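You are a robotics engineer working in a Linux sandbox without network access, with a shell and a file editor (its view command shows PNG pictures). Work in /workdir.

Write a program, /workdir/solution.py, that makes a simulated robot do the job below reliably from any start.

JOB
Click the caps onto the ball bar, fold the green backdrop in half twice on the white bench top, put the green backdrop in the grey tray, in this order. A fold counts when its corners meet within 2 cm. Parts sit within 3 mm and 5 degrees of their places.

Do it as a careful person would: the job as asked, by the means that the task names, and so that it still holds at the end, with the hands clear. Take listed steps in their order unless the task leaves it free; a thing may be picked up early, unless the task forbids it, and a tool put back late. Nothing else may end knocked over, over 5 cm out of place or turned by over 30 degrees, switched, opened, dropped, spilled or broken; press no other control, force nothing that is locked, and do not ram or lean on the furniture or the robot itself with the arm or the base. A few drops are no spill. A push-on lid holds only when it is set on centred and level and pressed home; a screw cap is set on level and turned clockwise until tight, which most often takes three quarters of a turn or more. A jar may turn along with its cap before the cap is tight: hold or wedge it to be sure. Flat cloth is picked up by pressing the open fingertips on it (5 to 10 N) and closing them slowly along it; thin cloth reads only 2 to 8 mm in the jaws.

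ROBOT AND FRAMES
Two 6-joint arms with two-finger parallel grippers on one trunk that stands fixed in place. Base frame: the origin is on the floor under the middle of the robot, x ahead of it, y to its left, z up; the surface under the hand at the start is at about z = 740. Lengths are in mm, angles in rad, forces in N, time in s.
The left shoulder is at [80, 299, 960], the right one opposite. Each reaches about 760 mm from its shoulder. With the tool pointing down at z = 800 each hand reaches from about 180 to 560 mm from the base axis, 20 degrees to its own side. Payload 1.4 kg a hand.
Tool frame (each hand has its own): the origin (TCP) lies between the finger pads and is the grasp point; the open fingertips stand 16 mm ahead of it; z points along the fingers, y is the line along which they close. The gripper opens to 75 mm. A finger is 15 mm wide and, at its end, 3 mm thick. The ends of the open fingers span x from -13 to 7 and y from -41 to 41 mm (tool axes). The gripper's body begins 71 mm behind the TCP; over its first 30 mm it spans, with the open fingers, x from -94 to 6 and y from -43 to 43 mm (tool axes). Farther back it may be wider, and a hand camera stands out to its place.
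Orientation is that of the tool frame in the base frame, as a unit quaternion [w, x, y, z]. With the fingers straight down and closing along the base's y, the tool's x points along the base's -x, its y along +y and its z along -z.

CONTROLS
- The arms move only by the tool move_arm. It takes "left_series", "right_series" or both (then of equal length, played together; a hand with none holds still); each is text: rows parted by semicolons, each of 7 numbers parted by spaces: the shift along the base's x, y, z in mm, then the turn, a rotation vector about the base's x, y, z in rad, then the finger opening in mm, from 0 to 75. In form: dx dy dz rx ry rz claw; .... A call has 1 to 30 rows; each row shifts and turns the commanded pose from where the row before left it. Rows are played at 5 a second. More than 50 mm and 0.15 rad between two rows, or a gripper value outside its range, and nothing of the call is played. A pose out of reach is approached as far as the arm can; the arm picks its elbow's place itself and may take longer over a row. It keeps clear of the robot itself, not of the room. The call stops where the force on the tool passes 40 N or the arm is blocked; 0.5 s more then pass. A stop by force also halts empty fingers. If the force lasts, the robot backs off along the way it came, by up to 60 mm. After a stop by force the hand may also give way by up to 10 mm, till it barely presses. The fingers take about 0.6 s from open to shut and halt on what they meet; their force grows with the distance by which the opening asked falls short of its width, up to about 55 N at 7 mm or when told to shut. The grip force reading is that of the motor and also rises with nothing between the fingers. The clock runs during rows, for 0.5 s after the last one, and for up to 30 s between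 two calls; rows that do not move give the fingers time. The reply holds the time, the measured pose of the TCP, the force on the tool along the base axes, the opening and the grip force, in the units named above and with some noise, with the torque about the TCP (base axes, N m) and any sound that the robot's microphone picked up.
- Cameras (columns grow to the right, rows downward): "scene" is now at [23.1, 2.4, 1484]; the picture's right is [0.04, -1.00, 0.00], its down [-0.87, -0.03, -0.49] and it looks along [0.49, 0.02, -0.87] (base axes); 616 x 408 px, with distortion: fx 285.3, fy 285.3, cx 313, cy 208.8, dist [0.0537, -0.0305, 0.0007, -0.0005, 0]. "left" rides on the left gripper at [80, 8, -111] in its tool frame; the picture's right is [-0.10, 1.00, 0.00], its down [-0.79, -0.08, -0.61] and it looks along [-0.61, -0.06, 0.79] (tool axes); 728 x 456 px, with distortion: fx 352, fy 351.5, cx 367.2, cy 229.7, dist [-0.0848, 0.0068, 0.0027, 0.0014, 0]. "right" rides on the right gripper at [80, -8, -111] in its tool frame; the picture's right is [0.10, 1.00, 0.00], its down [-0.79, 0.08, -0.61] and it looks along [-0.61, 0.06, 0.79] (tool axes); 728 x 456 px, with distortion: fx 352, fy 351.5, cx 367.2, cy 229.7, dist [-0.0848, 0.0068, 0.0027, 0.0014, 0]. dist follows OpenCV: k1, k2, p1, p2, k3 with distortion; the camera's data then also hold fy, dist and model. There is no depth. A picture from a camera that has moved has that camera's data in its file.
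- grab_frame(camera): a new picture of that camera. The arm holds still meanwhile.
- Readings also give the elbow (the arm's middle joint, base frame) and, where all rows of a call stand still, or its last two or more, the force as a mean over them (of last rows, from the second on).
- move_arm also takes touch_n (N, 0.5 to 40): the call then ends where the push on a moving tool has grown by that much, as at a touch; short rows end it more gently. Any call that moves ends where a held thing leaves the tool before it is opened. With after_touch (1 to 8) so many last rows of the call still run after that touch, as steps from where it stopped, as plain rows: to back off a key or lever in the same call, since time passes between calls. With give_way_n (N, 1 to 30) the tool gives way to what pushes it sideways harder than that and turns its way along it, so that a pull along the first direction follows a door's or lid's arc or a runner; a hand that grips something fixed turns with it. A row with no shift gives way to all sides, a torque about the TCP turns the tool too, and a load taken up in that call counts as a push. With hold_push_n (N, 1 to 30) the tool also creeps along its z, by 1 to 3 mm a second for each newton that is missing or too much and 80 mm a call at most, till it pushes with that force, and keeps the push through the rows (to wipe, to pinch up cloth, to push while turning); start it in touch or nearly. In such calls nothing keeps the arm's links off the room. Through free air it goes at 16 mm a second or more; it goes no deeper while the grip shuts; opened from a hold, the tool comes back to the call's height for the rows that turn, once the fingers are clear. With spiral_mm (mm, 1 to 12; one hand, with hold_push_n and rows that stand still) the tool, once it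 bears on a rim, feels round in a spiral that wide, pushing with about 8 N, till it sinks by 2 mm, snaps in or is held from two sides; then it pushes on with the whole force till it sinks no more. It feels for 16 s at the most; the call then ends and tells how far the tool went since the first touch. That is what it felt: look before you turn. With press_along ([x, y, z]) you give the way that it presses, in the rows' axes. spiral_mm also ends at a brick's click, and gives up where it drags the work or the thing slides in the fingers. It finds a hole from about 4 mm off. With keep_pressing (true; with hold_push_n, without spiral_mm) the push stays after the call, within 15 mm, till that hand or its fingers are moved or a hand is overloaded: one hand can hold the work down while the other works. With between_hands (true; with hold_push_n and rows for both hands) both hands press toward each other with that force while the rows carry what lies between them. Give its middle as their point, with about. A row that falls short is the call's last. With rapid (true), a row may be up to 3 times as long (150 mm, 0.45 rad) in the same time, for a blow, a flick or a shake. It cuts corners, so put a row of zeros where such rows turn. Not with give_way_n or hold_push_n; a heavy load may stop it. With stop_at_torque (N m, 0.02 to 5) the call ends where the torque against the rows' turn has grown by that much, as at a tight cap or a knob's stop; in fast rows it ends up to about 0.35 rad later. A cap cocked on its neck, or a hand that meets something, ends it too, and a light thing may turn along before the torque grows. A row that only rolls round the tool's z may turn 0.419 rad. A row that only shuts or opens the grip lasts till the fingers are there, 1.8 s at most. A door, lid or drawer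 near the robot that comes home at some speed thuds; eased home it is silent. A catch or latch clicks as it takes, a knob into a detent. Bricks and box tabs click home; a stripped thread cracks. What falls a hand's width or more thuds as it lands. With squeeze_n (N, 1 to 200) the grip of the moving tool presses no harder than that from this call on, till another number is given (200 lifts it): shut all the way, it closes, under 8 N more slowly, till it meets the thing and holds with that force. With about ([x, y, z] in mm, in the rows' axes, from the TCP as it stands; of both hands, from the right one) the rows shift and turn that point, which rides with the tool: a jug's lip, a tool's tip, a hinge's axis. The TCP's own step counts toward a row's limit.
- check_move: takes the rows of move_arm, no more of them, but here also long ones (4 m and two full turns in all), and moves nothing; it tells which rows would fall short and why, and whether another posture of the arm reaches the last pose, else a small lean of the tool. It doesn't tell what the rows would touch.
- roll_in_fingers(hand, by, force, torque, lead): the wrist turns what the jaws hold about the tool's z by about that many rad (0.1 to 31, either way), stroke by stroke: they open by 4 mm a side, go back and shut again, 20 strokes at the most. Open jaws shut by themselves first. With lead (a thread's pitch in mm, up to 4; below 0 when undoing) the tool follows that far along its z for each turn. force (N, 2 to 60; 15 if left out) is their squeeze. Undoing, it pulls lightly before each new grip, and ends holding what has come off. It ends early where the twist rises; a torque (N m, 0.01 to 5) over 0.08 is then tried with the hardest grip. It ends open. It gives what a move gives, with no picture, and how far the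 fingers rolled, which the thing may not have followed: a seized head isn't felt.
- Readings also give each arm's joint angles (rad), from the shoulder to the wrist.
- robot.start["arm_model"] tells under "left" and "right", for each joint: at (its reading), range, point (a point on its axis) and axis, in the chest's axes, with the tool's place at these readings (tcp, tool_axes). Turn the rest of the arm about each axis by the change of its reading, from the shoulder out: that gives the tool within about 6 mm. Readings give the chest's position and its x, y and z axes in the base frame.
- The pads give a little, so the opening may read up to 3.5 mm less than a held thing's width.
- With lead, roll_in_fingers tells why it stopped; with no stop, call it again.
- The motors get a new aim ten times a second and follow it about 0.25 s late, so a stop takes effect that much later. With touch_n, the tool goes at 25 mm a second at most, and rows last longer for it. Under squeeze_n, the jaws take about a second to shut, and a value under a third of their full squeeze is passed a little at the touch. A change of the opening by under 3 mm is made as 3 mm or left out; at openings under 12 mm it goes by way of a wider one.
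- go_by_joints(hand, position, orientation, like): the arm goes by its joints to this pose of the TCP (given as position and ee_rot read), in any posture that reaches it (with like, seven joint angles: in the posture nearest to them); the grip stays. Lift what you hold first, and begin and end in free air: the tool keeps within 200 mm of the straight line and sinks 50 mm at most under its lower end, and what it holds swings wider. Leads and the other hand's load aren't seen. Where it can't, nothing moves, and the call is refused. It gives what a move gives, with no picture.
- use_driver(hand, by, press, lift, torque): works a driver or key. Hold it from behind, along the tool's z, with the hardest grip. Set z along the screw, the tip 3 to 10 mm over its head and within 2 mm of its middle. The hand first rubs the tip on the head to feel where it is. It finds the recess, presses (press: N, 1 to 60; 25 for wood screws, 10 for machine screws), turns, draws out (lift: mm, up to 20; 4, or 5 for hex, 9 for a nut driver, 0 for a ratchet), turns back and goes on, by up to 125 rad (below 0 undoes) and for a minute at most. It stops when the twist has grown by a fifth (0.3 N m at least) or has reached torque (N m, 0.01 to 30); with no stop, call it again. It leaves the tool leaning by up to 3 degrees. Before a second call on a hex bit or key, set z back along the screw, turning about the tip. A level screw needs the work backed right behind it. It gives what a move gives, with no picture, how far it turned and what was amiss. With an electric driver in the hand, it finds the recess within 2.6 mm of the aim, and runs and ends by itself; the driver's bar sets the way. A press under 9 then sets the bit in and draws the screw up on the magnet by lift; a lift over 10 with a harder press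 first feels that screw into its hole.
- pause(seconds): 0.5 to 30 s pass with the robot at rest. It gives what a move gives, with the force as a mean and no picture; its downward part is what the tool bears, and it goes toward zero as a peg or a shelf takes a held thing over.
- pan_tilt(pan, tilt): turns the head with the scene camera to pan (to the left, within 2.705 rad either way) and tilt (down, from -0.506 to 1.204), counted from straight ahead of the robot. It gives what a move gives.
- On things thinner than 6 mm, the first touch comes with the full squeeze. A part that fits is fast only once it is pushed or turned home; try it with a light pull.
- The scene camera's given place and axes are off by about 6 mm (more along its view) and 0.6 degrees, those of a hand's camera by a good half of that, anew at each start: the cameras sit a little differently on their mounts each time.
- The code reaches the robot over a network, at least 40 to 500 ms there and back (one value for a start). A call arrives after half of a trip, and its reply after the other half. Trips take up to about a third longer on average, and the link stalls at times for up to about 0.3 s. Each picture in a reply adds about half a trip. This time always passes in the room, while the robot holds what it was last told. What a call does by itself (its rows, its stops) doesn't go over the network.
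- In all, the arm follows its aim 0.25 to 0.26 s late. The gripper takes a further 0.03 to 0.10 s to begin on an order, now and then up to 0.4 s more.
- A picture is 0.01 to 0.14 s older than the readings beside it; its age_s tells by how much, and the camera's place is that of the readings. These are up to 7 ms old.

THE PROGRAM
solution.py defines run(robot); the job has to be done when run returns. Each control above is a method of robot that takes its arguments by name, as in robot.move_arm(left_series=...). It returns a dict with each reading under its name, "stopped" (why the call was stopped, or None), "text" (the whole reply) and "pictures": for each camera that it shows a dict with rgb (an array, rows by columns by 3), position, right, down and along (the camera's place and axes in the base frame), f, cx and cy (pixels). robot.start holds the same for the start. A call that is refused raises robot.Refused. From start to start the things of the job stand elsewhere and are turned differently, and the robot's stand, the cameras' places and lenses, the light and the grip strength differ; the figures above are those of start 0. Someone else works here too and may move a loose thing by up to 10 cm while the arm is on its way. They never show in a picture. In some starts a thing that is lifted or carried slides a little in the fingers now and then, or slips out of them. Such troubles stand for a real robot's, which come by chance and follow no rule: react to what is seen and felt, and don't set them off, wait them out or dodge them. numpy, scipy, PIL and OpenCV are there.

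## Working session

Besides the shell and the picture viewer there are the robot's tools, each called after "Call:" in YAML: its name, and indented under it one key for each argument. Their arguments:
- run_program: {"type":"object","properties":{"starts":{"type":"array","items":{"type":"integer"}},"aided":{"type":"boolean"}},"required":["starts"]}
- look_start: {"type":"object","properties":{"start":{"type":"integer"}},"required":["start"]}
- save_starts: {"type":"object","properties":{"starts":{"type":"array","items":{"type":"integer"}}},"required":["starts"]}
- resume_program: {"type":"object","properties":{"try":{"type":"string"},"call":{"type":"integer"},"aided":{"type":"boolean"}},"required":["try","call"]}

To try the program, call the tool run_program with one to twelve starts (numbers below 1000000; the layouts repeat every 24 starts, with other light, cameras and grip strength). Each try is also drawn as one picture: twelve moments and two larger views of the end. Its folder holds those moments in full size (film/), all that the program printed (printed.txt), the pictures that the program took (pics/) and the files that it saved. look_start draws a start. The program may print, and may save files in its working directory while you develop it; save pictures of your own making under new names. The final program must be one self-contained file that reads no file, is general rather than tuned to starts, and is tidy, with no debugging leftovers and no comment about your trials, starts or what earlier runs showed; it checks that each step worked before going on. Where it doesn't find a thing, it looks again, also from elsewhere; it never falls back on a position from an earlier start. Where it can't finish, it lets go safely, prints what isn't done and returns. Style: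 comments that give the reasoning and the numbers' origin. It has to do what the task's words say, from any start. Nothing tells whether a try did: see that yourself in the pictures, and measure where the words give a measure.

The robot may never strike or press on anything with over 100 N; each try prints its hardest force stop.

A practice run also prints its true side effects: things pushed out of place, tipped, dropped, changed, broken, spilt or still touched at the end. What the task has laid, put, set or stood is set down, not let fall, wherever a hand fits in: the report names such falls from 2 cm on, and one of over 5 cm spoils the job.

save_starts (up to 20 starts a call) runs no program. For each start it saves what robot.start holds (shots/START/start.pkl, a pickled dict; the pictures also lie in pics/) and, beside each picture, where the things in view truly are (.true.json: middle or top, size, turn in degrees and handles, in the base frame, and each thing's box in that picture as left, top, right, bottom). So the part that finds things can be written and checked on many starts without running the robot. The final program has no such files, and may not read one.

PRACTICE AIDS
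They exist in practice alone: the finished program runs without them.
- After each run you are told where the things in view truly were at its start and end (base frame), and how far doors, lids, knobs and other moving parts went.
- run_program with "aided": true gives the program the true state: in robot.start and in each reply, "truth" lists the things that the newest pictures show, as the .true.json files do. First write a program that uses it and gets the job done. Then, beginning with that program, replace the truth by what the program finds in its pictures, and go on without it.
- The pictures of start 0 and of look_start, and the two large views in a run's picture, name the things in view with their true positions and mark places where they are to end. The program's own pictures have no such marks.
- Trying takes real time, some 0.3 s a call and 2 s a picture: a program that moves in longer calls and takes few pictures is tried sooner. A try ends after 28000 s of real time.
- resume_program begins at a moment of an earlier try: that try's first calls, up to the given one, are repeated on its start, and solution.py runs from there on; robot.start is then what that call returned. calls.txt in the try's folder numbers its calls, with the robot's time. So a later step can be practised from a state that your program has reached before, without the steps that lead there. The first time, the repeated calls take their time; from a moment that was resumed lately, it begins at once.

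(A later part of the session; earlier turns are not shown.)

```bash
cd /workdir && cat xdev.py && echo ------- && cat x31.py && echo ------ && cat x33.py && echo ----- && cat x23.py && echo ---- && cat x39.py && cat cl.sh sn.sh
```

```text
#DEV helpers appended to experiments
import pickle,sys,time
np.set_printoptions(precision=2,suppress=True,linewidth=190)
_f=None
def P(*a):
    global _f
    if _f is None:_f=open('log.txt','w')
    print(*a,file=_f,flush=True)
def T(rig,name): return [t for t in rig.reply.get('truth',[]) if t['name']==name]
def view_pose(cal,hand,target,axes,dist,off=20):
    """tool pose with target at distance dist on the ray `off` degrees from tool z"""
    m=cal.mount[hand][0];ray=np.array([-np.sin(off*DEG),-0.05*SIDE[hand],np.cos(off*DEG)])
    return np.asarray(target,float)-axes@(m+dist*ray),axes
def quick_cal(rig,hands=('left','right')):
    cal=rig.calibration
    for h in SIDE: cal.mount[h]=fit_mount(View(h,rig.robot.start['pictures'][h]))[0]
    bar=np.array(T(rig,'ball bar')[0]['centre']);cal.set_landmark('bar',[bar[0],bar[1],0],[.5,.5,.003])
    park=PARK
    for h in hands:
        o='left' if h=='right' else 'right'
        rig.swing({o:rig.arms[o].angles(park[o])})
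        az=heading(bar-arm_root(h))
        L=[(0,10,0,330),(50,0,20,300),(-50,0,-20,300),(0,22,0,290),(30,20,-15,260),(-30,20,15,260),(60,15,25,270),(-60,15,-25,270),(0,0,0,250)] if h=='left' else [(0,35,0,420),(-30,30,20,400),(20,40,-10,380),(-50,20,35,400),(0,50,0,360)]
        for y,l,s,d in L:
            pose=view_pose(cal,h,bar,tool_axes(az+y*DEG,l*DEG,s*DEG),d)
            q,sp=cal.motor_angles(h,pose)
            if sp<10 or pose[0][2]<850 or (q<JOINT_LOW+.1).any() or (q>JOINT_HIGH-.1).any():P('skip',h,y,l,s,sp,pose[0]);continue
            rig.swing({h:q});v=rig.look(h);ok=cal.see_bar(v);P(h,ok,np.array(getattr(v,'bar_fit',0)),cal.x[cal.INDEX[h][:6]]/DEG)
    rig.swing({h:rig.arms[h].angles(park[h]) for h in SIDE})
def dump(rig,name='state.pkl',**more):
    pickle.dump((rig.calibration.__dict__,{h:{k:v for k,v in a.__dict__.items() if k!='calibration'} for h,a in rig.arms.items()},more),open(name,'wb'));pickle.dump({k:v for k,v in rig.room.__dict__.items() if k!='calibration'},open(name+'.room','wb'))
def restore(robot,path):
    rig=Rig(robot);d=pickle.load(open(path,'rb'));rig.calibration.__dict__.update(d[0])
    c=rig.calibration
    if len(c.x)==59:
        i=np.r_[0:21,24:45,48:65];x=np.zeros(65);x[i]=c.x;C=np.eye(65)*1e-4;C[np.ix_(i,i)]=c.cov;c.x,c.cov=x,C
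        for o in(12,36):c.x[o:o+6]+=c.ARM_USUAL[12:18]
    for h in SIDE:rig.arms[h].__dict__.update(d[1][h])
    import os
    rig.room.frame=rig.calibration.bar.copy()
    if os.path.exists(path+'.room'):rig.room.__dict__.update(pickle.load(open(path+'.room','rb')))
    rig.note(robot.start);rig.more=d[2] if len(d)>2 else {};return rig
def cloth(rig):
    c=T(rig,'green backdrop');return np.array(c[0]['own_corners']) if c else None
def st(rig,tag,hands=SIDE):
    c=T(rig,'green backdrop')
    P(tag,'t',rig.reply['time'],*[f"{h[0]} {rig.arms[h].pose[0].round(1)} e{(rig.arms[h].pose[0]-rig.arms[h].target[0]).round(1)} F{rig.arms[h].force} w{rig.arms[h].width}" for h in hands],c and (np.array(c[0].get('own_corners')).astype(int).tolist(),c[0].get('top_z'),c[0].get('lies_open')))
def tip_pose(p,R):
    "pose whose lowest fingertip corner is at height p.z, tip centre over p"
    low=min((R@[x,0,16])[2] for x in(-7,7));c=R@[0,0,16];return np.array([p[0]-c[0],p[1]-c[1],p[2]-low]),R
def lines(rig,ways,step=15,opening=None,hold=1):
    hs=list(ways);here={h:rig.arms[h].target for h in hs};paths={h:[] for h in hs}
    for k in range(len(ways[hs[0]])):
        n=int(max(max(np.linalg.norm(ways[h][k][0]-here[h][0]),300*np.linalg.norm(turn_between(here[h][1],ways[h][k][1]))) for h in hs)/step)+1
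        for h in hs:
            paths[h]+=[rig.arms[h].angles(blend(here[h],ways[h][k],(i+1)/n)) for i in range(n)];here[h]=ways[h][k]
    rig.follow({h:p+p[-1:]*hold for h,p in paths.items()},opening)
def pinch(rig,poses,w,F=9):
    rig.swing({h:rig.arms[h].angles(shifted(p,60*UP)) for h,p in poses.items()},opening=w)
    lines(rig,{h:[shifted(p,12*UP)] for h,p in poses.items()})
    lines(rig,{h:[shifted(p,5*UP)] for h,p in poses.items()},step=4)
    for h in poses:rig.settle(h,shifted(poses[h],5*UP),within=1.2)
    lines(rig,{h:[p] for h,p in poses.items()},step=3)
    rows={}
    for h in poses:
        a=rig.arms[h];e=a.give(-F*UP)
        rows[h]=[a.step_to(a.goal,w,e*t) for t in(.5,1,1)]
    rig.play(rows);st(rig,'press',poses)
    rig.play({h:[np.r_[np.zeros(6),x] for x in list(np.arange(w-4,11,-4))+[0,0,0]] for h in poses})
    for h in poses:rig.arms[h].opening=0
    st(rig,'shut',poses)
PARK={'left':(np.array([330,440,1000.]),tool_axes(25*DEG,15*DEG)),'right':(np.array([330,-440,1000.]),tool_axes(-25*DEG,15*DEG))}
def park(rig):rig.swing({h:rig.arms[h].angles(PARK[h]) for h in SIDE})
def pics(rig,*c):
    for x in c:rig.look(x)
_note=Rig.note
KNOWN=('stops so far','time','left_','right_','chest','head pan','truth')
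def note(self,reply):
    _note(self,reply)
    extra=[l[:260] for l in reply['text'].splitlines() if not l.startswith(KNOWN) and 'joints allow' not in l]
    if extra and extra!=['taken']:P('  REPLY',reply['time'],extra)
    for h,a in self.arms.items():
        d=(inverse(h,*a.told)[0]-a.q)/DEG
        if getattr(self,'watch',0) and np.abs(d).max()>2.5:P('  OFF',reply['time'],h,d)
    return reply
Rig.note=note
def cloth_cal(rig):
    cal=rig.calibration;C=cloth(rig);cal.set_landmark('cloth',C[:,:2]+[1,-1],3.0);mid=C.mean(0)
    v=rig.look('scene');P('scene',cal.see_bar(v),cal.see_cloth(v),getattr(v,'cloth_fit',0))
    for h in SIDE:
        s=SIDE[h];n=C[0 if s>0 else 1];f=C[3 if s>0 else 2]
        for tgt,y,l,sd,d in[(mid,0,10,0,330),(mid,-90*s,20,0,330),((n+f)/2,-90*s,0,0,300),(n,-90*s,0,0,220),(n,-20*s,0,0,220),(f,0,30,0,220),(mid,-45*s,25,0,300)]:
            pose=view_pose(cal,h,tgt,turn_about(1,-(l if abs(y)==90 else 0)*DEG)@tool_axes(y*DEG,(0 if abs(y)==90 else l)*DEG,sd*DEG),d,off=15)
            q,sp=cal.motor_angles(h,pose)
            if sp<10 or pose[0][2]<820 or (q<JOINT_LOW+.1).any() or (q>JOINT_HIGH-.1).any() or (pose[0]+pose[1]@[87,0,-120])[0]<195:P('skip',h,y,l,sp,pose[0]);continue
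            rig.swing({h:q});v=rig.look(h);pre=v.pose;k=cal.see_cloth(v);ok=cal.see_bar(v)
            P(h,y,l,k,np.array(getattr(v,'cloth_fit',0)),ok,np.array(getattr(v,'bar_fit',0)),'moved',v.pose[0]-pre[0],turn_between(pre[1],v.pose[1])/DEG,cal.x[cal.INDEX[h][:6]]/DEG)
        rig.swing({h:rig.arms[h].angles(PARK[h])})
    P(cal.cloth-C[:,:2],cal.bar)
def press_pose(p,R,w):
    low=min((R@[x,y,16])[2] for x in(-7,7) for y in(-w/2,w/2));c=R@[0,0,16];return np.array([p[0]-c[0],p[1]-c[1],p[2]-low]),R
def pinch1(rig,poses,w,F=7,rate=4,first=True):
    if first:rig.swing({h:rig.arms[h].angles(shifted(p,50*UP)) for h,p in poses.items()},opening=w)
    lines(rig,{h:[shifted(p,14*UP)] for h,p in poses.items()},opening=w)
    lines(rig,{h:[shifted(p,7*UP)] for h,p in poses.items()},step=4)
    for h in poses:rig.settle(h,shifted(poses[h],7*UP),within=1.0)
    lines(rig,{h:[shifted(p,-2*UP)] for h,p in poses.items()},step=3)
    rows={};out={}
    for h in poses:
        a=rig.arms[h];e=a.give(-F*UP)
        rows[h]=[a.step_to(a.goal,w,e*t) for t in(.5,1,1)]
    rig.play(rows)
    for h in poses:a=rig.arms[h];out[h]=[a.pose[0]-poses[h][0],turn_between(poses[h][1],a.pose[1])/DEG,a.force[2]]
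    ws=list(np.arange(w-rate,11,-rate))
    try:rig.play({h:[np.r_[0,0,.05*(-1)**i,0,0,0,x] for i,x in enumerate(ws+ws[-1:]*(len(ws)%2))] for h in poses})
    except Stopped as e:P('STOP',e)
    pics(rig,*poses)
    try:rig.grip({h:0 for h in poses},rows=1)
    except Stopped as e:P('STOP2',e)
    for h in poses:a=rig.arms[h];a.opening=0;out[h]+=[a.pose[0]-poses[h][0],a.width]
    return out

def pinch2(rig,poses,w,F=6,first=True):
    if first:rig.swing({h:rig.arms[h].angles(shifted(p,50*UP)) for h,p in poses.items()},opening=w)
    lines(rig,{h:[shifted(p,16*UP),shifted(p,12*UP),shifted(p,9*UP)] for h,p in poses.items()},opening=w)
    for h in poses:rig.settle(h,shifted(poses[h],9*UP),within=1.8,tries=2)
    rows={}
    for h in poses:
        a=rig.arms[h];rows[h]=[a.step_to(a.angles(shifted(poses[h],z*UP)),w) for z in(6,3,0)];e=a.give(-F*UP)
        rows[h]+=[a.step_to(a.goal,w,e*t) for t in(.5,1,1)]
    rig.play(rows);st(rig,'press',poses)
    for h in poses:
        a=rig.arms[h];dz=a.pose[0][2]-poses[h][0][2];a.goal=a.angles(shifted(poses[h],dz*UP));e=a.give(-F*UP)
        ws=list(np.arange(w-4,0,-4))+[0,0,0]
        rows[h]=[a.rows_to(a.goal+a.lead+e*(1+.01*(-1)**i),x) for i,x in enumerate(ws)]
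    try:rig.play(rows)
    except Stopped as e:P('STOP',e);rig.grip({h:0 for h in poses},rows=1)
    st(rig,'shut',poses)
def edge_pinch(rig,h,edge,d,R,bite=22,gap=9,F=8,tilt=2,sweep=1,first=True,pic=False,rate=3.5):
    a=rig.arms[h];w=bite+gap;R=turn(tilt*DEG*np.cross(d,UP))@R
    pose=press_pose(raised(edge+(bite-w/2)*d,740),R,w)
    if first:rig.swing({h:a.angles(shifted(pose,50*UP))},opening=w)
    lines(rig,{h:[shifted(pose,16*UP),shifted(pose,12*UP),shifted(pose,9*UP)]},opening=w)
    rig.settle(h,shifted(pose,9*UP),within=1.2,tries=3)
    rows=[a.step_to(a.angles(shifted(pose,z*UP)),w) for z in(6,3,0)];e=a.give(-F*UP)
    rig.play({h:rows+[a.step_to(a.goal,w,e*t) for t in(.5,1,1)]})
    out=[a.pose[0]-pose[0],turn_between(pose[1],a.pose[1])@np.cross(d,UP)/DEG,a.force[2]]
    if pic:rig.look(h)
    pose=shifted(pose,(a.pose[0][2]-pose[0][2])*UP)
    ws=list(np.arange(w-rate,11,-rate))
    rows=[a.step_to(a.angles(shifted(pose,(sweep+.01)*d*(w-x+2*rate)/2)),x,e) for x in ws]
    try:rig.play({h:rows})
    except Stopped as x:out+=['S']
    if pic:rig.look(h)
    try:rig.grip({h:0},rows=1)
    except Stopped as x:out+=['S2']
    out+=[(a.pose[0]-pose[0])@d,'w',a.width]
    return out,shifted(pose,d*sweep*w/2)
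def unpinch(rig,poses,outs,w,F=4,rate=4,sweep=1):
    rows={}
    for h,p in poses.items():
        a=rig.arms[h];rows[h]=[a.step_to(a.angles(p),0)];e=a.give(-F*UP);rows[h]+=[a.step_to(a.goal,0,e)]*1
    rig.play(rows);st(rig,'touch',poses)
    for h,p in poses.items():
        a=rig.arms[h];e=a.give(-F*UP)
        rows[h]=[a.step_to(a.angles(shifted(p,(sweep+.01)*outs[h]*min(x+rate,w)/2)),x,e) for x in list(np.arange(8,w,rate))+[w]]
    rig.play(rows)
def top_pinch(rig,poses,w,F=11,first=True,rate=4,end=None):
    if first:rig.swing({h:rig.arms[h].angles(shifted(p,50*UP)) for h,p in poses.items()},opening=w)
    lines(rig,{h:[shifted(p,16*UP),shifted(p,12*UP),shifted(p,9*UP)] for h,p in poses.items()},opening=w)
    for h in poses:rig.settle(h,shifted(poses[h],9*UP),within=1.2,tries=3)
    rows={}
    for h in poses:
        a=rig.arms[h];rows[h]=[a.step_to(a.angles(shifted(poses[h],z*UP)),w) for z in(6,3,0)];e=a.give(-F*UP)
        rows[h]+=[a.step_to(a.goal,w,e*t) for t in(.5,1,1)]
    rig.play(rows);st(rig,'press',poses)
    cmd={h:inverse(h,*rig.arms[h].told)[0] for h in poses}
    for x in list(np.linspace(w,15,int(round((w-15)/8))+1)[1:])+[0]:
        try:rig.play({h:[np.r_[np.zeros(6),x]] for h in poses})
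        except Stopped:rig.play({h:[rig.arms[h].rows_to(cmd[h],x)] for h in poses})
    for h in poses:rig.arms[h].opening=0
    st(rig,'shut',poses);P([rig.reply[h+'_finger_force'] for h in poses])
def variant(L):
    import os
    n=int(open('/workdir/cnt').read()) if os.path.exists('/workdir/cnt') else 0
    open('/workdir/cnt','w').write(str(n+1));P('VARIANT',n,L[n%len(L)]);return L[n%len(L)]
def tipat(p,R):
    low=min((R@[x,y,16])[2] for x in(-7,7) for y in(-4,4));c=R@[0,0,16];return np.array([p[0]-c[0],p[1]-c[1],p[2]-low]),R
def RR(lean,side,yaw=0):return turn_about(2,yaw)@turn_about(0,side*DEG)@turn_about(1,-lean*DEG)@np.diag([-1.,1,-1])
def tip(a):return a.pose[0]+16*a.pose[1][:,2]
def edge_pinches(rig,spec,bite=20,gap=8,F=8,thick=1.7,first=True,pic=False,lead=0,rate=4):
    "spec {hand:(edge point, inward dir, R)}; inner finger stays put"
    w=bite+gap;poses={}
    for h,(edge,d,R) in spec.items():
        poses[h]=press_pose(raised(edge+(bite-w/2)*d,740),turn((thick/w+1*DEG)*np.cross(d,UP))@R,w)
    if first:rig.swing({h:rig.arms[h].angles(shifted(p,50*UP)) for h,p in poses.items()},opening=w)
    lines(rig,{h:[shifted(p,18*UP),shifted(p,14*UP),shifted(p,11*UP)] for h,p in poses.items()},opening=w)
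    for h in poses:rig.settle(h,shifted(poses[h],11*UP),within=1.2,tries=3)
    rows={}
    for h in poses:
        a=rig.arms[h];rows[h]=[a.step_to(a.angles(shifted(poses[h],z*UP)),w) for z in(7,3,0)];e=a.give(-F*UP)
        rows[h]+=[a.step_to(a.goal,w,e*t) for t in(.5,1,1)]
    rig.play(rows)
    if pic:pics(rig,*poses)
    for h in poses:
        a=rig.arms[h];d=spec[h][1];P('press',h,a.pose[0]-poses[h][0],'tilt',turn_between(poses[h][1],a.pose[1])@np.cross(d,UP)/DEG,a.force[2])
        poses[h]=shifted(poses[h],(a.pose[0][2]-poses[h][0][2])*UP)
    p0={h:rig.arms[h].pose[0] for h in poses}
    ws=list(np.arange(w-rate,11,-rate))+[0,0]
    for attempt in range(3):
        rows={}
        for h in poses:
            a=rig.arms[h];d=spec[h][1];e=a.give(-F*UP+lead*d)
            rows[h]=[a.step_to(a.angles(shifted(poses[h],d*(w-max(x-rate,4))/2)),x,e) for x in ws]
        try:rig.play(rows);break
        except Stopped:ws=[0,0]
    for h in poses:a=rig.arms[h];P('shut',h,'inner moved',(a.pose[0]-p0[h])@spec[h][1]-(w-a.width)/2,'w',a.width,rig.reply[h+'_finger_force'])
    if pic:pics(rig,*poses)
    return {h:shifted(poses[h],spec[h][1]*(w-4)/2) for h in poses}
def RY(yaw,out=0,fwd=0):return turn_about(1,-fwd*DEG)@tool_axes(yaw*DEG,out*DEG)
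def true_caps(rig):
    return [(np.array(c['centre']),-level(c['yaw']*DEG) if c['tilt']>45 else -UP) for c in T(rig,'sphere cap')]
def capst(rig,tag):
    a=rig.arms['left'];P(tag,'t',rig.reply['time'],a.pose[0],'e',a.pose[0]-a.target[0],turn_between(a.target[1],a.pose[1])/DEG,'F',a.force,'w',a.width,rig.reply['left_finger_force'],[(c['centre'],c['yaw'],c['tilt']) for c in T(rig,'sphere cap') if np.linalg.norm((c['centre']-a.pose[0])[:2])<45])
def dump_views(rig):
    for v,_ in rig.views:v.field={k:f.astype(np.float16) for k,f in v.field.items() if 0}
    pickle.dump([(v.__dict__,c) for v,c in rig.views],open('views.pkl','wb'))
-------
def run(robot):
    off=2
    rig=restore(robot,'/workdir/runs/017_start0/state.pkl');cal=rig.calibration
    C=cloth(rig);w=40;L=308
    u=unit(C[2]+C[3]-C[0]-C[1]);u[2]=0;v=np.cross(UP,u);yaw=heading(u)
    def R(h,lean,yaw=0):return turn_about(1,-lean*DEG)@tool_axes(yaw-SIDE[h]*np.pi/2)
    g={h:raised(C[0 if h=='left' else 1]+(L/2+off)*u-SIDE[h]*v*14) for h in SIDE}
    top_pinch(rig,{h:press_pose(g[h],R(h,0,yaw),w) for h in SIDE},w)
    span=np.linalg.norm(rig.arms['left'].pose[0]-rig.arms['right'].pose[0])-2;y0=15;x0=335
    def at(x,z,lean):return {h:tip_pose(np.array([x,y0+SIDE[h]*span/2,741+z]),R(h,lean)) for h in SIDE}
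    def go(*W,step=20):lines(rig,{h:[w[h] for w in W] for h in SIDE},step=step)
    lines(rig,{h:[shifted(rig.arms[h].target,30*UP)] for h in SIDE})
    go(at(x0+L/2,L/2,20),at(x0+L/2+30,L/2+20,22));rig.note(robot.pause(seconds=1));st(rig,'hang')
    C=cloth(rig);P(*[np.linalg.norm(C-tip(rig.arms[h]),axis=1).round() for h in SIDE])
    go(at(x0+L/2+20,L/2,22),at(x0+L/2-55,L/2-45,22),step=10);st(rig,'ramp')
    go(at(x0+25,28,25))
    go(at(x0,8,35),step=10);st(rig,'down')
    rig.grip({h:30 for h in SIDE},rows=1)
    lines(rig,{h:[shifted(rig.arms[h].target,np.array([-25,0,25.])),shifted(rig.arms[h].target,np.array([-25,0,90.]))] for h in SIDE})
    park(rig);rig.note(robot.pause(seconds=.5));st(rig,'end');dump(rig);pics(rig,'scene')
------
def run(robot):
    bite,H=variant([(43,240)])
    rig=restore(robot,'/workdir/runs/066_start0/state.pkl');cal=rig.calibration
    C=cloth(rig);r=rig.arms['right'];l=rig.arms['left'];v=unit(C[0]+C[3]-C[1]-C[2]);v[2]=0;u=np.cross(v,UP);yaw=heading(u)
    Cc=raised((C[1]+C[2])/2);B=Cc-153*u
    def Rs(k,m=0):return {'right':tool_axes(yaw+15*k*DEG,(0+15*k+5*m)*DEG,25*k*DEG),'left':tool_axes(yaw-(40-10*k)*DEG,(45+5*k+12*m)*DEG)}
    R=Rs(0)
    g=edge_pinches(rig,{'right':(Cc-10*u,v,R['right'])},bite,F=11,pic=False);pics(rig,'right')
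    t0={'right':raised(g['right'][0]+16*g['right'][1][:,2])}
    lines(rig,{'right':[tipat(t0['right']+5*UP,tool_axes(yaw+10*DEG,0*DEG,20*DEG))]})
    g=edge_pinches(rig,{'left':(B+10*u,R['left'][:,1],R['left'])},bite,F=11,pic=False);pics(rig,'left')
    P('gap',gap_between(*[body_balls(h,rig.arms[h].pose,4) for h in SIDE]))
    t0['left']=raised(g['left'][0]+16*g['left'][1][:,2]);P(t0,Cc,B)
    def at(dy,z,k,m=0):R=Rs(k,m);return {h:tipat(t0[h]+dy*v+z*UP,R[h]) for h in SIDE}
    def go(*W,step=20):
        lines(rig,{h:[w[h] for w in W] for h in SIDE},step=step);P('gap',gap_between(*[body_balls(h,rig.arms[h].pose,4) for h in SIDE]))
    go(at(0,40,1));st(rig,'lift');pics(rig,'right','left')
    go(at(0,120,1),at(0,H,1,1),step=25);st(rig,'high')
    go(at(0,160,1,.5));st(rig,'turn');pics(rig,'right','left')
    C=cloth(rig);D=(C[0]+C[3])/2;dy=(D-t0['right'])@v-40;P('dy',dy,'dx',(D-Cc)@u)
    go(at(dy-120,130,1),at(dy-30,40,1),at(dy,10,1),step=12);st(rig,'down');pics(rig,'right','left');dump(rig,t0=t0,v=v,u=u,dy=dy)
    rig.grip({h:40 for h in SIDE},rows=1);st(rig,'open');pics(rig,'right','left')
    go(at(dy+70,6,1),at(dy+70,90,1),step=12);st(rig,'up');pics(rig,'right','left')
    park(rig);rig.note(robot.pause(seconds=.5));st(rig,'end',[]);pics(rig,'scene');dump(rig,'end.pkl')
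-----
def run(robot):
    zr,side=variant([(45,0),(80,20)])
    rig=restore(robot,'/workdir/runs/042_start0/state.pkl');cal=rig.calibration
    r=rig.arms['right'];w=55;yr=-38
    pose=press_pose(np.array([425,yr,741.]),RR(8,0),w)
    rig.swing({'right':r.angles(shifted(pose,70*UP))},opening=w);pics(rig,'right')
    top_pinch(rig,{'right':pose},w,12,first=False);pics(rig,'right')
    def go(*W,step=15):lines(rig,{'right':[tipat(np.array([x,y,741+z]),RR(8,s)) for x,y,z,s in W]},step=step)
    go((425,yr-20,12,side),(422,-120,zr,side));st(rig,'a',['right']);pics(rig,'right','scene')
    go((418,-230,zr,side));st(rig,'b',['right']);pics(rig,'right','scene')
    go((414,-320,zr,side));st(rig,'c',['right']);pics(rig,'scene')
    go((412,-390,20,side),(412,-425,8,side));st(rig,'d',['right'])
    rig.grip({'right':30},rows=1)
    lines(rig,{'right':[shifted(r.target,np.array([0,-10,10.])),shifted(r.target,np.array([0,-10,100.]))]});st(rig,'up',[]);pics(rig,'right')
    park(rig);pics(rig,'scene')
----
def run(robot):
    rig=Rig(robot);cal=rig.calibration
    get_bearings(rig);P('cal',rig.reply['time'],cal.bar,T(rig,'ball bar')[0]['centre'],np.sqrt(np.diag(cal.cov))[54:57],cal.x[:6]/DEG,cal.x[18:24]);dump(rig,'cal.pkl')
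    try:click_caps(rig)
    except Failure as e:P('FAIL',e)
    dump(rig);dump_views(rig)
#!/bin/bash
# cl.sh run [regex]: compact log
grep -E "${2:-.}" runs/$1/log.txt | grep -vE "  (half|over t|at t|laid t|inspect|above|grip)|'taken'" | sed -E 's/np.float(64|32)//g; s/array//g; s/ +/ /g;s/([0-9]\.[0-9])[0-9]{3,}/\1/g; s/([0-9])\.0?([], ])/\1\2/g' | cut -c1-${W:-200}
#!/bin/bash
# sn.sh N cols scale pattern: logs + montage of the newest N runs
ds=$(ls -d runs/* | tail -$1); for d in $ds; do echo $d; grep -v "'taken'" $d/log.txt | cut -c1-${W:-240}; done
python3 mont.py v/a.png ${2:-4} ${3:-0.5} $(for d in $ds; do ls $d/pics/*.png | grep -v /000_ | grep -E "${4:-.}" | tail -${K:-100}; done)
```

```bash
cd /workdir; cat lay.py; ls runs | tail -12; ls shots
```

```text
import json,glob,numpy as np
import sys
def layout(s):
    t={}
    for f in sorted(glob.glob(f'/workdir/shots/{s}/**/*.true.json',recursive=True)):
        for x in json.load(open(f))['things']:t[(x['name'],tuple(x.get('centre',x.get('top'))))]=x
    g={x['name']:x for x in t.values()}
    g['caps']=[x for k,x in sorted(t.items()) if x['name']=='sphere cap']
    return g
if __name__=='__main__':
  for s in range(24):
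    g=layout(s);c=g.get('green backdrop');tr=g.get('grey tray') or g.get('tray');b=g.get('ball bar')
    C=np.array(c['own_corners']) if c else np.zeros((4,3))
    print(s,'bar',b and b['centre'][:2],b and b['yaw'],'tray',tr and tr.get('centre',tr.get('top'))[:2],tr and tr['yaw'],'cloth',C.mean(0)[:2].round(),round(np.degrees(np.arctan2(*(C[3]+C[2]-C[0]-C[1])[1::-1]))))
078_start8
079_start0
080_start11
080_start13
080_start4
080_start8
081_start11
081_start13
081_start15
081_start8
082_start15
082_start8
0
1
10
11
12
13
14
15
16
17
18
19
2
20
21
22
23
3
4
5
6
7
8
9
```

View /workdir/start0/pics/000_scene.png

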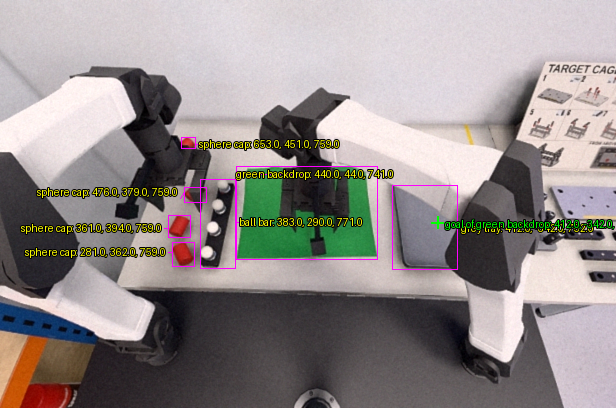

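```bash
cd /workdir && python3 lay.py; cat runs/071_start0/log.txt | cut -c1-260; ls runs/071_start0 runs/071_start0/pics | head -60; cat cm.py mont.py
```

```text
0 bar [383.0, 290.0] -90.0 tray [412.0, -342.0] -90.0 cloth [440.  44.] 3
1 bar [433.0, 290.0] -90.0 tray [464.0, -370.0] -88.0 cloth [479.  13.] 8
2 bar [483.0, 340.0] -90.0 tray [565.0, -274.0] -85.0 cloth [492.  82.] 8
3 bar [433.0, 390.0] -90.0 tray [536.0, -239.0] -91.0 cloth [440. 134.] 3
4 bar [483.0, 290.0] -90.0 tray [534.0, -341.0] -90.0 cloth [551.  36.] 5
5 bar [383.0, 290.0] -90.0 tray [395.0, -358.0] -84.0 cloth [439.  30.] 12
6 bar [383.0, 290.0] -90.0 tray [404.0, -333.0] -86.0 cloth [433.  22.] 8
7 bar [483.0, 290.0] -90.0 tray [553.0, -377.0] -87.0 cloth [534.  26.] 3
8 bar [533.0, 190.0] -90.0 tray [537.0, -461.0] -85.0 cloth [544. -52.] 5
9 bar [433.0, 340.0] -90.0 tray [513.0, -323.0] -87.0 cloth [524.  84.] 9
10 bar [383.0, 290.0] -90.0 tray [436.0, -350.0] -103.0 cloth [444.  20.] 5
11 bar [533.0, 240.0] -90.0 tray [524.0, -404.0] -92.0 cloth [582. -10.] 8
12 bar [433.0, 340.0] -90.0 tray [549.0, -313.0] -99.0 cloth [441.  64.] 4
13 bar [483.0, 290.0] -90.0 tray [487.0, -348.0] -90.0 cloth [499.  42.] 3
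14 bar [483.0, 340.0] -90.0 tray [507.0, -312.0] -95.0 cloth [552.  62.] 9
15 bar [483.0, 290.0] -90.0 tray [506.0, -340.0] -98.0 cloth [533.  34.] 4
16 bar [483.0, 340.0] -90.0 tray [548.0, -310.0] -82.0 cloth [504.  84.] 3
17 bar [383.0, 340.0] -90.0 tray [390.0, -287.0] -96.0 cloth [439.  60.] 6
18 bar [483.0, 390.0] -90.0 tray [554.0, -236.0] -95.0 cloth [544. 104.] 5
19 bar [433.0, 290.0] -90.0 tray [502.0, -354.0] -78.0 cloth [486.  22.] 14
20 bar [433.0, 290.0] -90.0 tray [511.0, -373.0] -92.0 cloth [529.  22.] 8
21 bar [483.0, 340.0] -90.0 tray [559.0, -289.0] -78.0 cloth [548.  82.] -1
22 bar [483.0, 290.0] -90.0 tray [598.0, -346.0] -97.0 cloth [540.  38.] 3
23 bar [483.0, 290.0] -90.0 tray [508.0, -344.0] -82.0 cloth [485.  36.] 8
VARIANT 0 (43, 240)
  REPLY 137.8 ['taken']
press right [-1.82 -1.35  2.62] tilt -0.21666180172201696 14.8
shut right inner moved -4.856128191656076 w 5.4 34.4
press left [-3.64 -1.15  0.99] tilt -0.3463714786247853 14.0
shut left inner moved -8.557741743135992 w 1.7 55.2
gap 32.06252982423634
{'right': array([ 463.63, -136.59,  741.  ]), 'left': array([ 357.07, -147.15,  741.  ])} [ 474.  -177.5  741. ] [ 321.01 -178.89  741.  ]
gap 43.67562050548751
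lift t 168.8 l [ 344.5 -136.7  786.3] e[-2.5  3.  -8.1] F[ 4.2 -6.1 -4.1] w1.7 r [ 455.2 -142.3  789.1] e[-5.6  0.7 -8.4] F[ 8.4  1.3 -1.7] w5.1 ([[470, 202, 741], [468, -132, 778], [469, -133, 780], [471, 199, 743]], 793.0, 0.46)
gap 62.867438712220874
high t 171.7 l [ 344.6 -141.8  992.4] e[-1.3 -1.4 -1.2] F[ 0.5  1.4 -3.7] w1.7 r [ 460.7 -141.7  992.7] e[ 0.1  1.4 -4.6] F[-2.6  0.5 -5. ] w4.1 ([[480, 40, 741], [472, -130, 987], [473, -131, 989], [481, 37, 743]], 1001.0, 0.25)
gap 54.940638620684226
turn t 173.4 l [ 342.4 -138.5  914.1] e[-2.1  2.1 -2.9] F[-1.6 -1.5  2.4] w1.7 r [ 456.3 -141.5  916.2] e[-4.1  1.2 -3.7] F[-0.1  0.6  2.9] w4.1 ([[480, 28, 741], [469, -131, 908], [470, -132, 909], [481, 25, 743]], 922.0, 0.26)
dy 122.93267898476597 dx 8.349397708597111
gap 46.96222508453944
down t 178.0 l [342.7 -16.3 767.5] e[-1.9  2.3 -0.1] F[-0.7 -2.3  3.9] w1.7 r [459.1 -21.4 771.2] e[-2.1  1.2  1.8] F[-9.3 -5.   1.9] w4.1 ([[474, 40, 741], [472, -12, 759], [473, -13, 760], [475, 37, 743]], 773.0, 0.27)
open t 179.7 l [342.4 -16.1 766.4] e[-2.2  2.4 -1.2] F[ 0.2 -1.   3.2] w39.8 r [458.9 -19.3 774.2] e[-2.4  3.3  4.7] F[-0.6  0.5  1.3] w40.1 ([[479, 34, 741], [481, -12, 750], [482, -16, 752], [479, 31, 743]], 767.0, 0.26)
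gap 51.893009865726796
up t 183.5 l [344.7  50.6 847.8] e[ 0.2 -0.4  1.7] F[-1.3 -0.8 -4.1] w39.8 r [459.9  47.4 837.3] e[-1.2 -0.1 -9.9] F[-0.9  0.2 -3.4] w40.1 ([[481, 100, 741], [488, 58, 753], [487, 58, 755], [481, 97, 743]], 766.0, 0.26)
end t 189.6 ([[481, 100, 741], [488, 58, 753], [487, 58, 755], [481, 97, 743]], 766.0, 0.26)
runs/071_start0:
calls.txt
end.pkl
film
film.png
log.txt
pics
printed.txt
solution.py
state.pkl

runs/071_start0/pics:
105_scene.json
105_scene.png
114_right.json
114_right.png
123_left.json
123_left.png
126_right.json
126_right.png
127_left.json
127_left.png
130_right.json
130_right.png
131_left.json
131_left.png
134_right.json
134_right.png
135_left.json
135_left.png
137_right.json
137_right.png
138_left.json
138_left.png
140_right.json
140_right.png
141_left.json
141_left.png
145_scene.json
145_scene.png
# cm.py N cols pattern: cropped (around the fingertips) montage of the hand pictures of the newest N runs
import sys,glob,re,cv2,os
from mont import mont
ds=sorted(glob.glob('runs/*'))[-int(sys.argv[1]):];fs=[f for d in ds for f in sorted(glob.glob(d+'/pics/*.png'),key=lambda f:int(os.path.basename(f).split('_')[0])) if 'scene' not in f]
if len(sys.argv)>3:fs=eval('fs'+sys.argv[3])
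m=int(os.environ.get('M',130))
mont([cv2.imread(f)[max(0,175-m):175+m*3//4,346-m+(42 if 'left' in f else 0):346+m+(42 if 'left' in f else 0)] for f in fs],'v/a.png',int(sys.argv[2]),float(os.environ.get('S',1)),[f[5:8]+' '+os.path.basename(f)[:5] for f in fs])
import sys,cv2,numpy as np
def mont(files,out,cols,scale=1.0,labels=None):
    ims=[cv2.imread(f) if isinstance(f,str) else f for f in files]
    h=max(i.shape[0] for i in ims);w=max(i.shape[1] for i in ims)
    rows=(len(ims)+cols-1)//cols
    M=np.zeros((rows*h,cols*w,3),np.uint8)
    for k,i in enumerate(ims):
        i=i.copy()
        lab=labels[k] if labels else (files[k].split('/')[-1] if isinstance(files[k],str) else str(k))
        cv2.putText(i,lab,(5,18),0,0.55,(0,255,255),2)
        M[k//cols*h:k//cols*h+i.shape[0],k%cols*w:k%cols*w+i.shape[1]]=i
    if scale!=1:M=cv2.resize(M,None,fx=scale,fy=scale,interpolation=cv2.INTER_AREA if scale<1 else cv2.INTER_CUBIC)
    cv2.imwrite(out,M)
if __name__=='__main__':
    mont(sys.argv[4:],sys.argv[1],int(sys.argv[2]),float(sys.argv[3]))
```

```bash
cd /workdir && python3 mont.py v/a.png 4 0.5 runs/071_start0/pics/1*.png; cat runs/071_start0/printed.txt | tail -20; cat shots/0/pics/*scene.true.json | head -c 2500
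```

```text
{"time_s": 0.0, "things": [{"name": "sphere cap", "centre": [653.0, 451.0, 759.0], "size": [38.0, 38.0, 50.0], "yaw": -31.0, "tilt": 90, "foot_top_z": [740.0, 778.0], "box": [181, 137, 195, 148]}, {"name": "sphere cap", "centre": [361.0, 394.0, 759.0], "size": [38.0, 38.0, 50.0], "yaw": 169.0, "tilt": 90, "foot_top_z": [740.0, 778.0], "box": [168, 215, 190, 237]}, {"name": "sphere cap", "centre": [281.0, 362.0, 759.0], "size": [38.0, 38.0, 50.0], "yaw": -144.0, "tilt": 90, "foot_top_z": [740.0, 778.0], "box": [172, 242, 194, 266]}, {"name": "sphere cap", "centre": [476.0, 379.0, 759.0], "size": [38.0, 38.0, 50.0], "yaw": 149.0, "tilt": 90, "foot_top_z": [740.0, 778.0], "box": [184, 187, 206, 202]}, {"name": "green backdrop", "centre": [440.0, 44.0, 741.0], "corners": [[604.0, -137.0, 741.0], [582.0, 241.0, 742.0], [278.0, 225.0, 741.0], [296.0, -154.0, 741.0]], "top_z": 752.0, "own_corners": [[278.0, 225.0, 741.0], [296.0, -154.0, 741.0], [604.0, -137.0, 741.0], [582.0, 241.0, 742.0]], "lies_open": 0.98, "box": [236, 166, 377, 259]}, {"name": "white bench top", "top": [498.0, -295.0, 740.0], "size": [1620.0, 590.0], "yaw": -90.0}, {"name": "tray", "top": [412.0, -342.0, 744.0], "size": [244.0, 284.0], "yaw": -90.0}, {"name": "ball bar", "centre": [383.0, 290.0, 771.0], "size": [44.0, 260.0, 62.0], "yaw": -90.0, "tilt": 0, "foot_top_z": [740.0, 802.0], "box": [200, 179, 235, 268]}, {"name": "grey tray", "centre": [412.0, -342.0, 752.0], "size": [250.0, 290.0, 25.0], "yaw": -90.0, "tilt": 0, "foot_top_z": [740.0, 765.0], "box": [392, 185, 457, 269]}]}
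```

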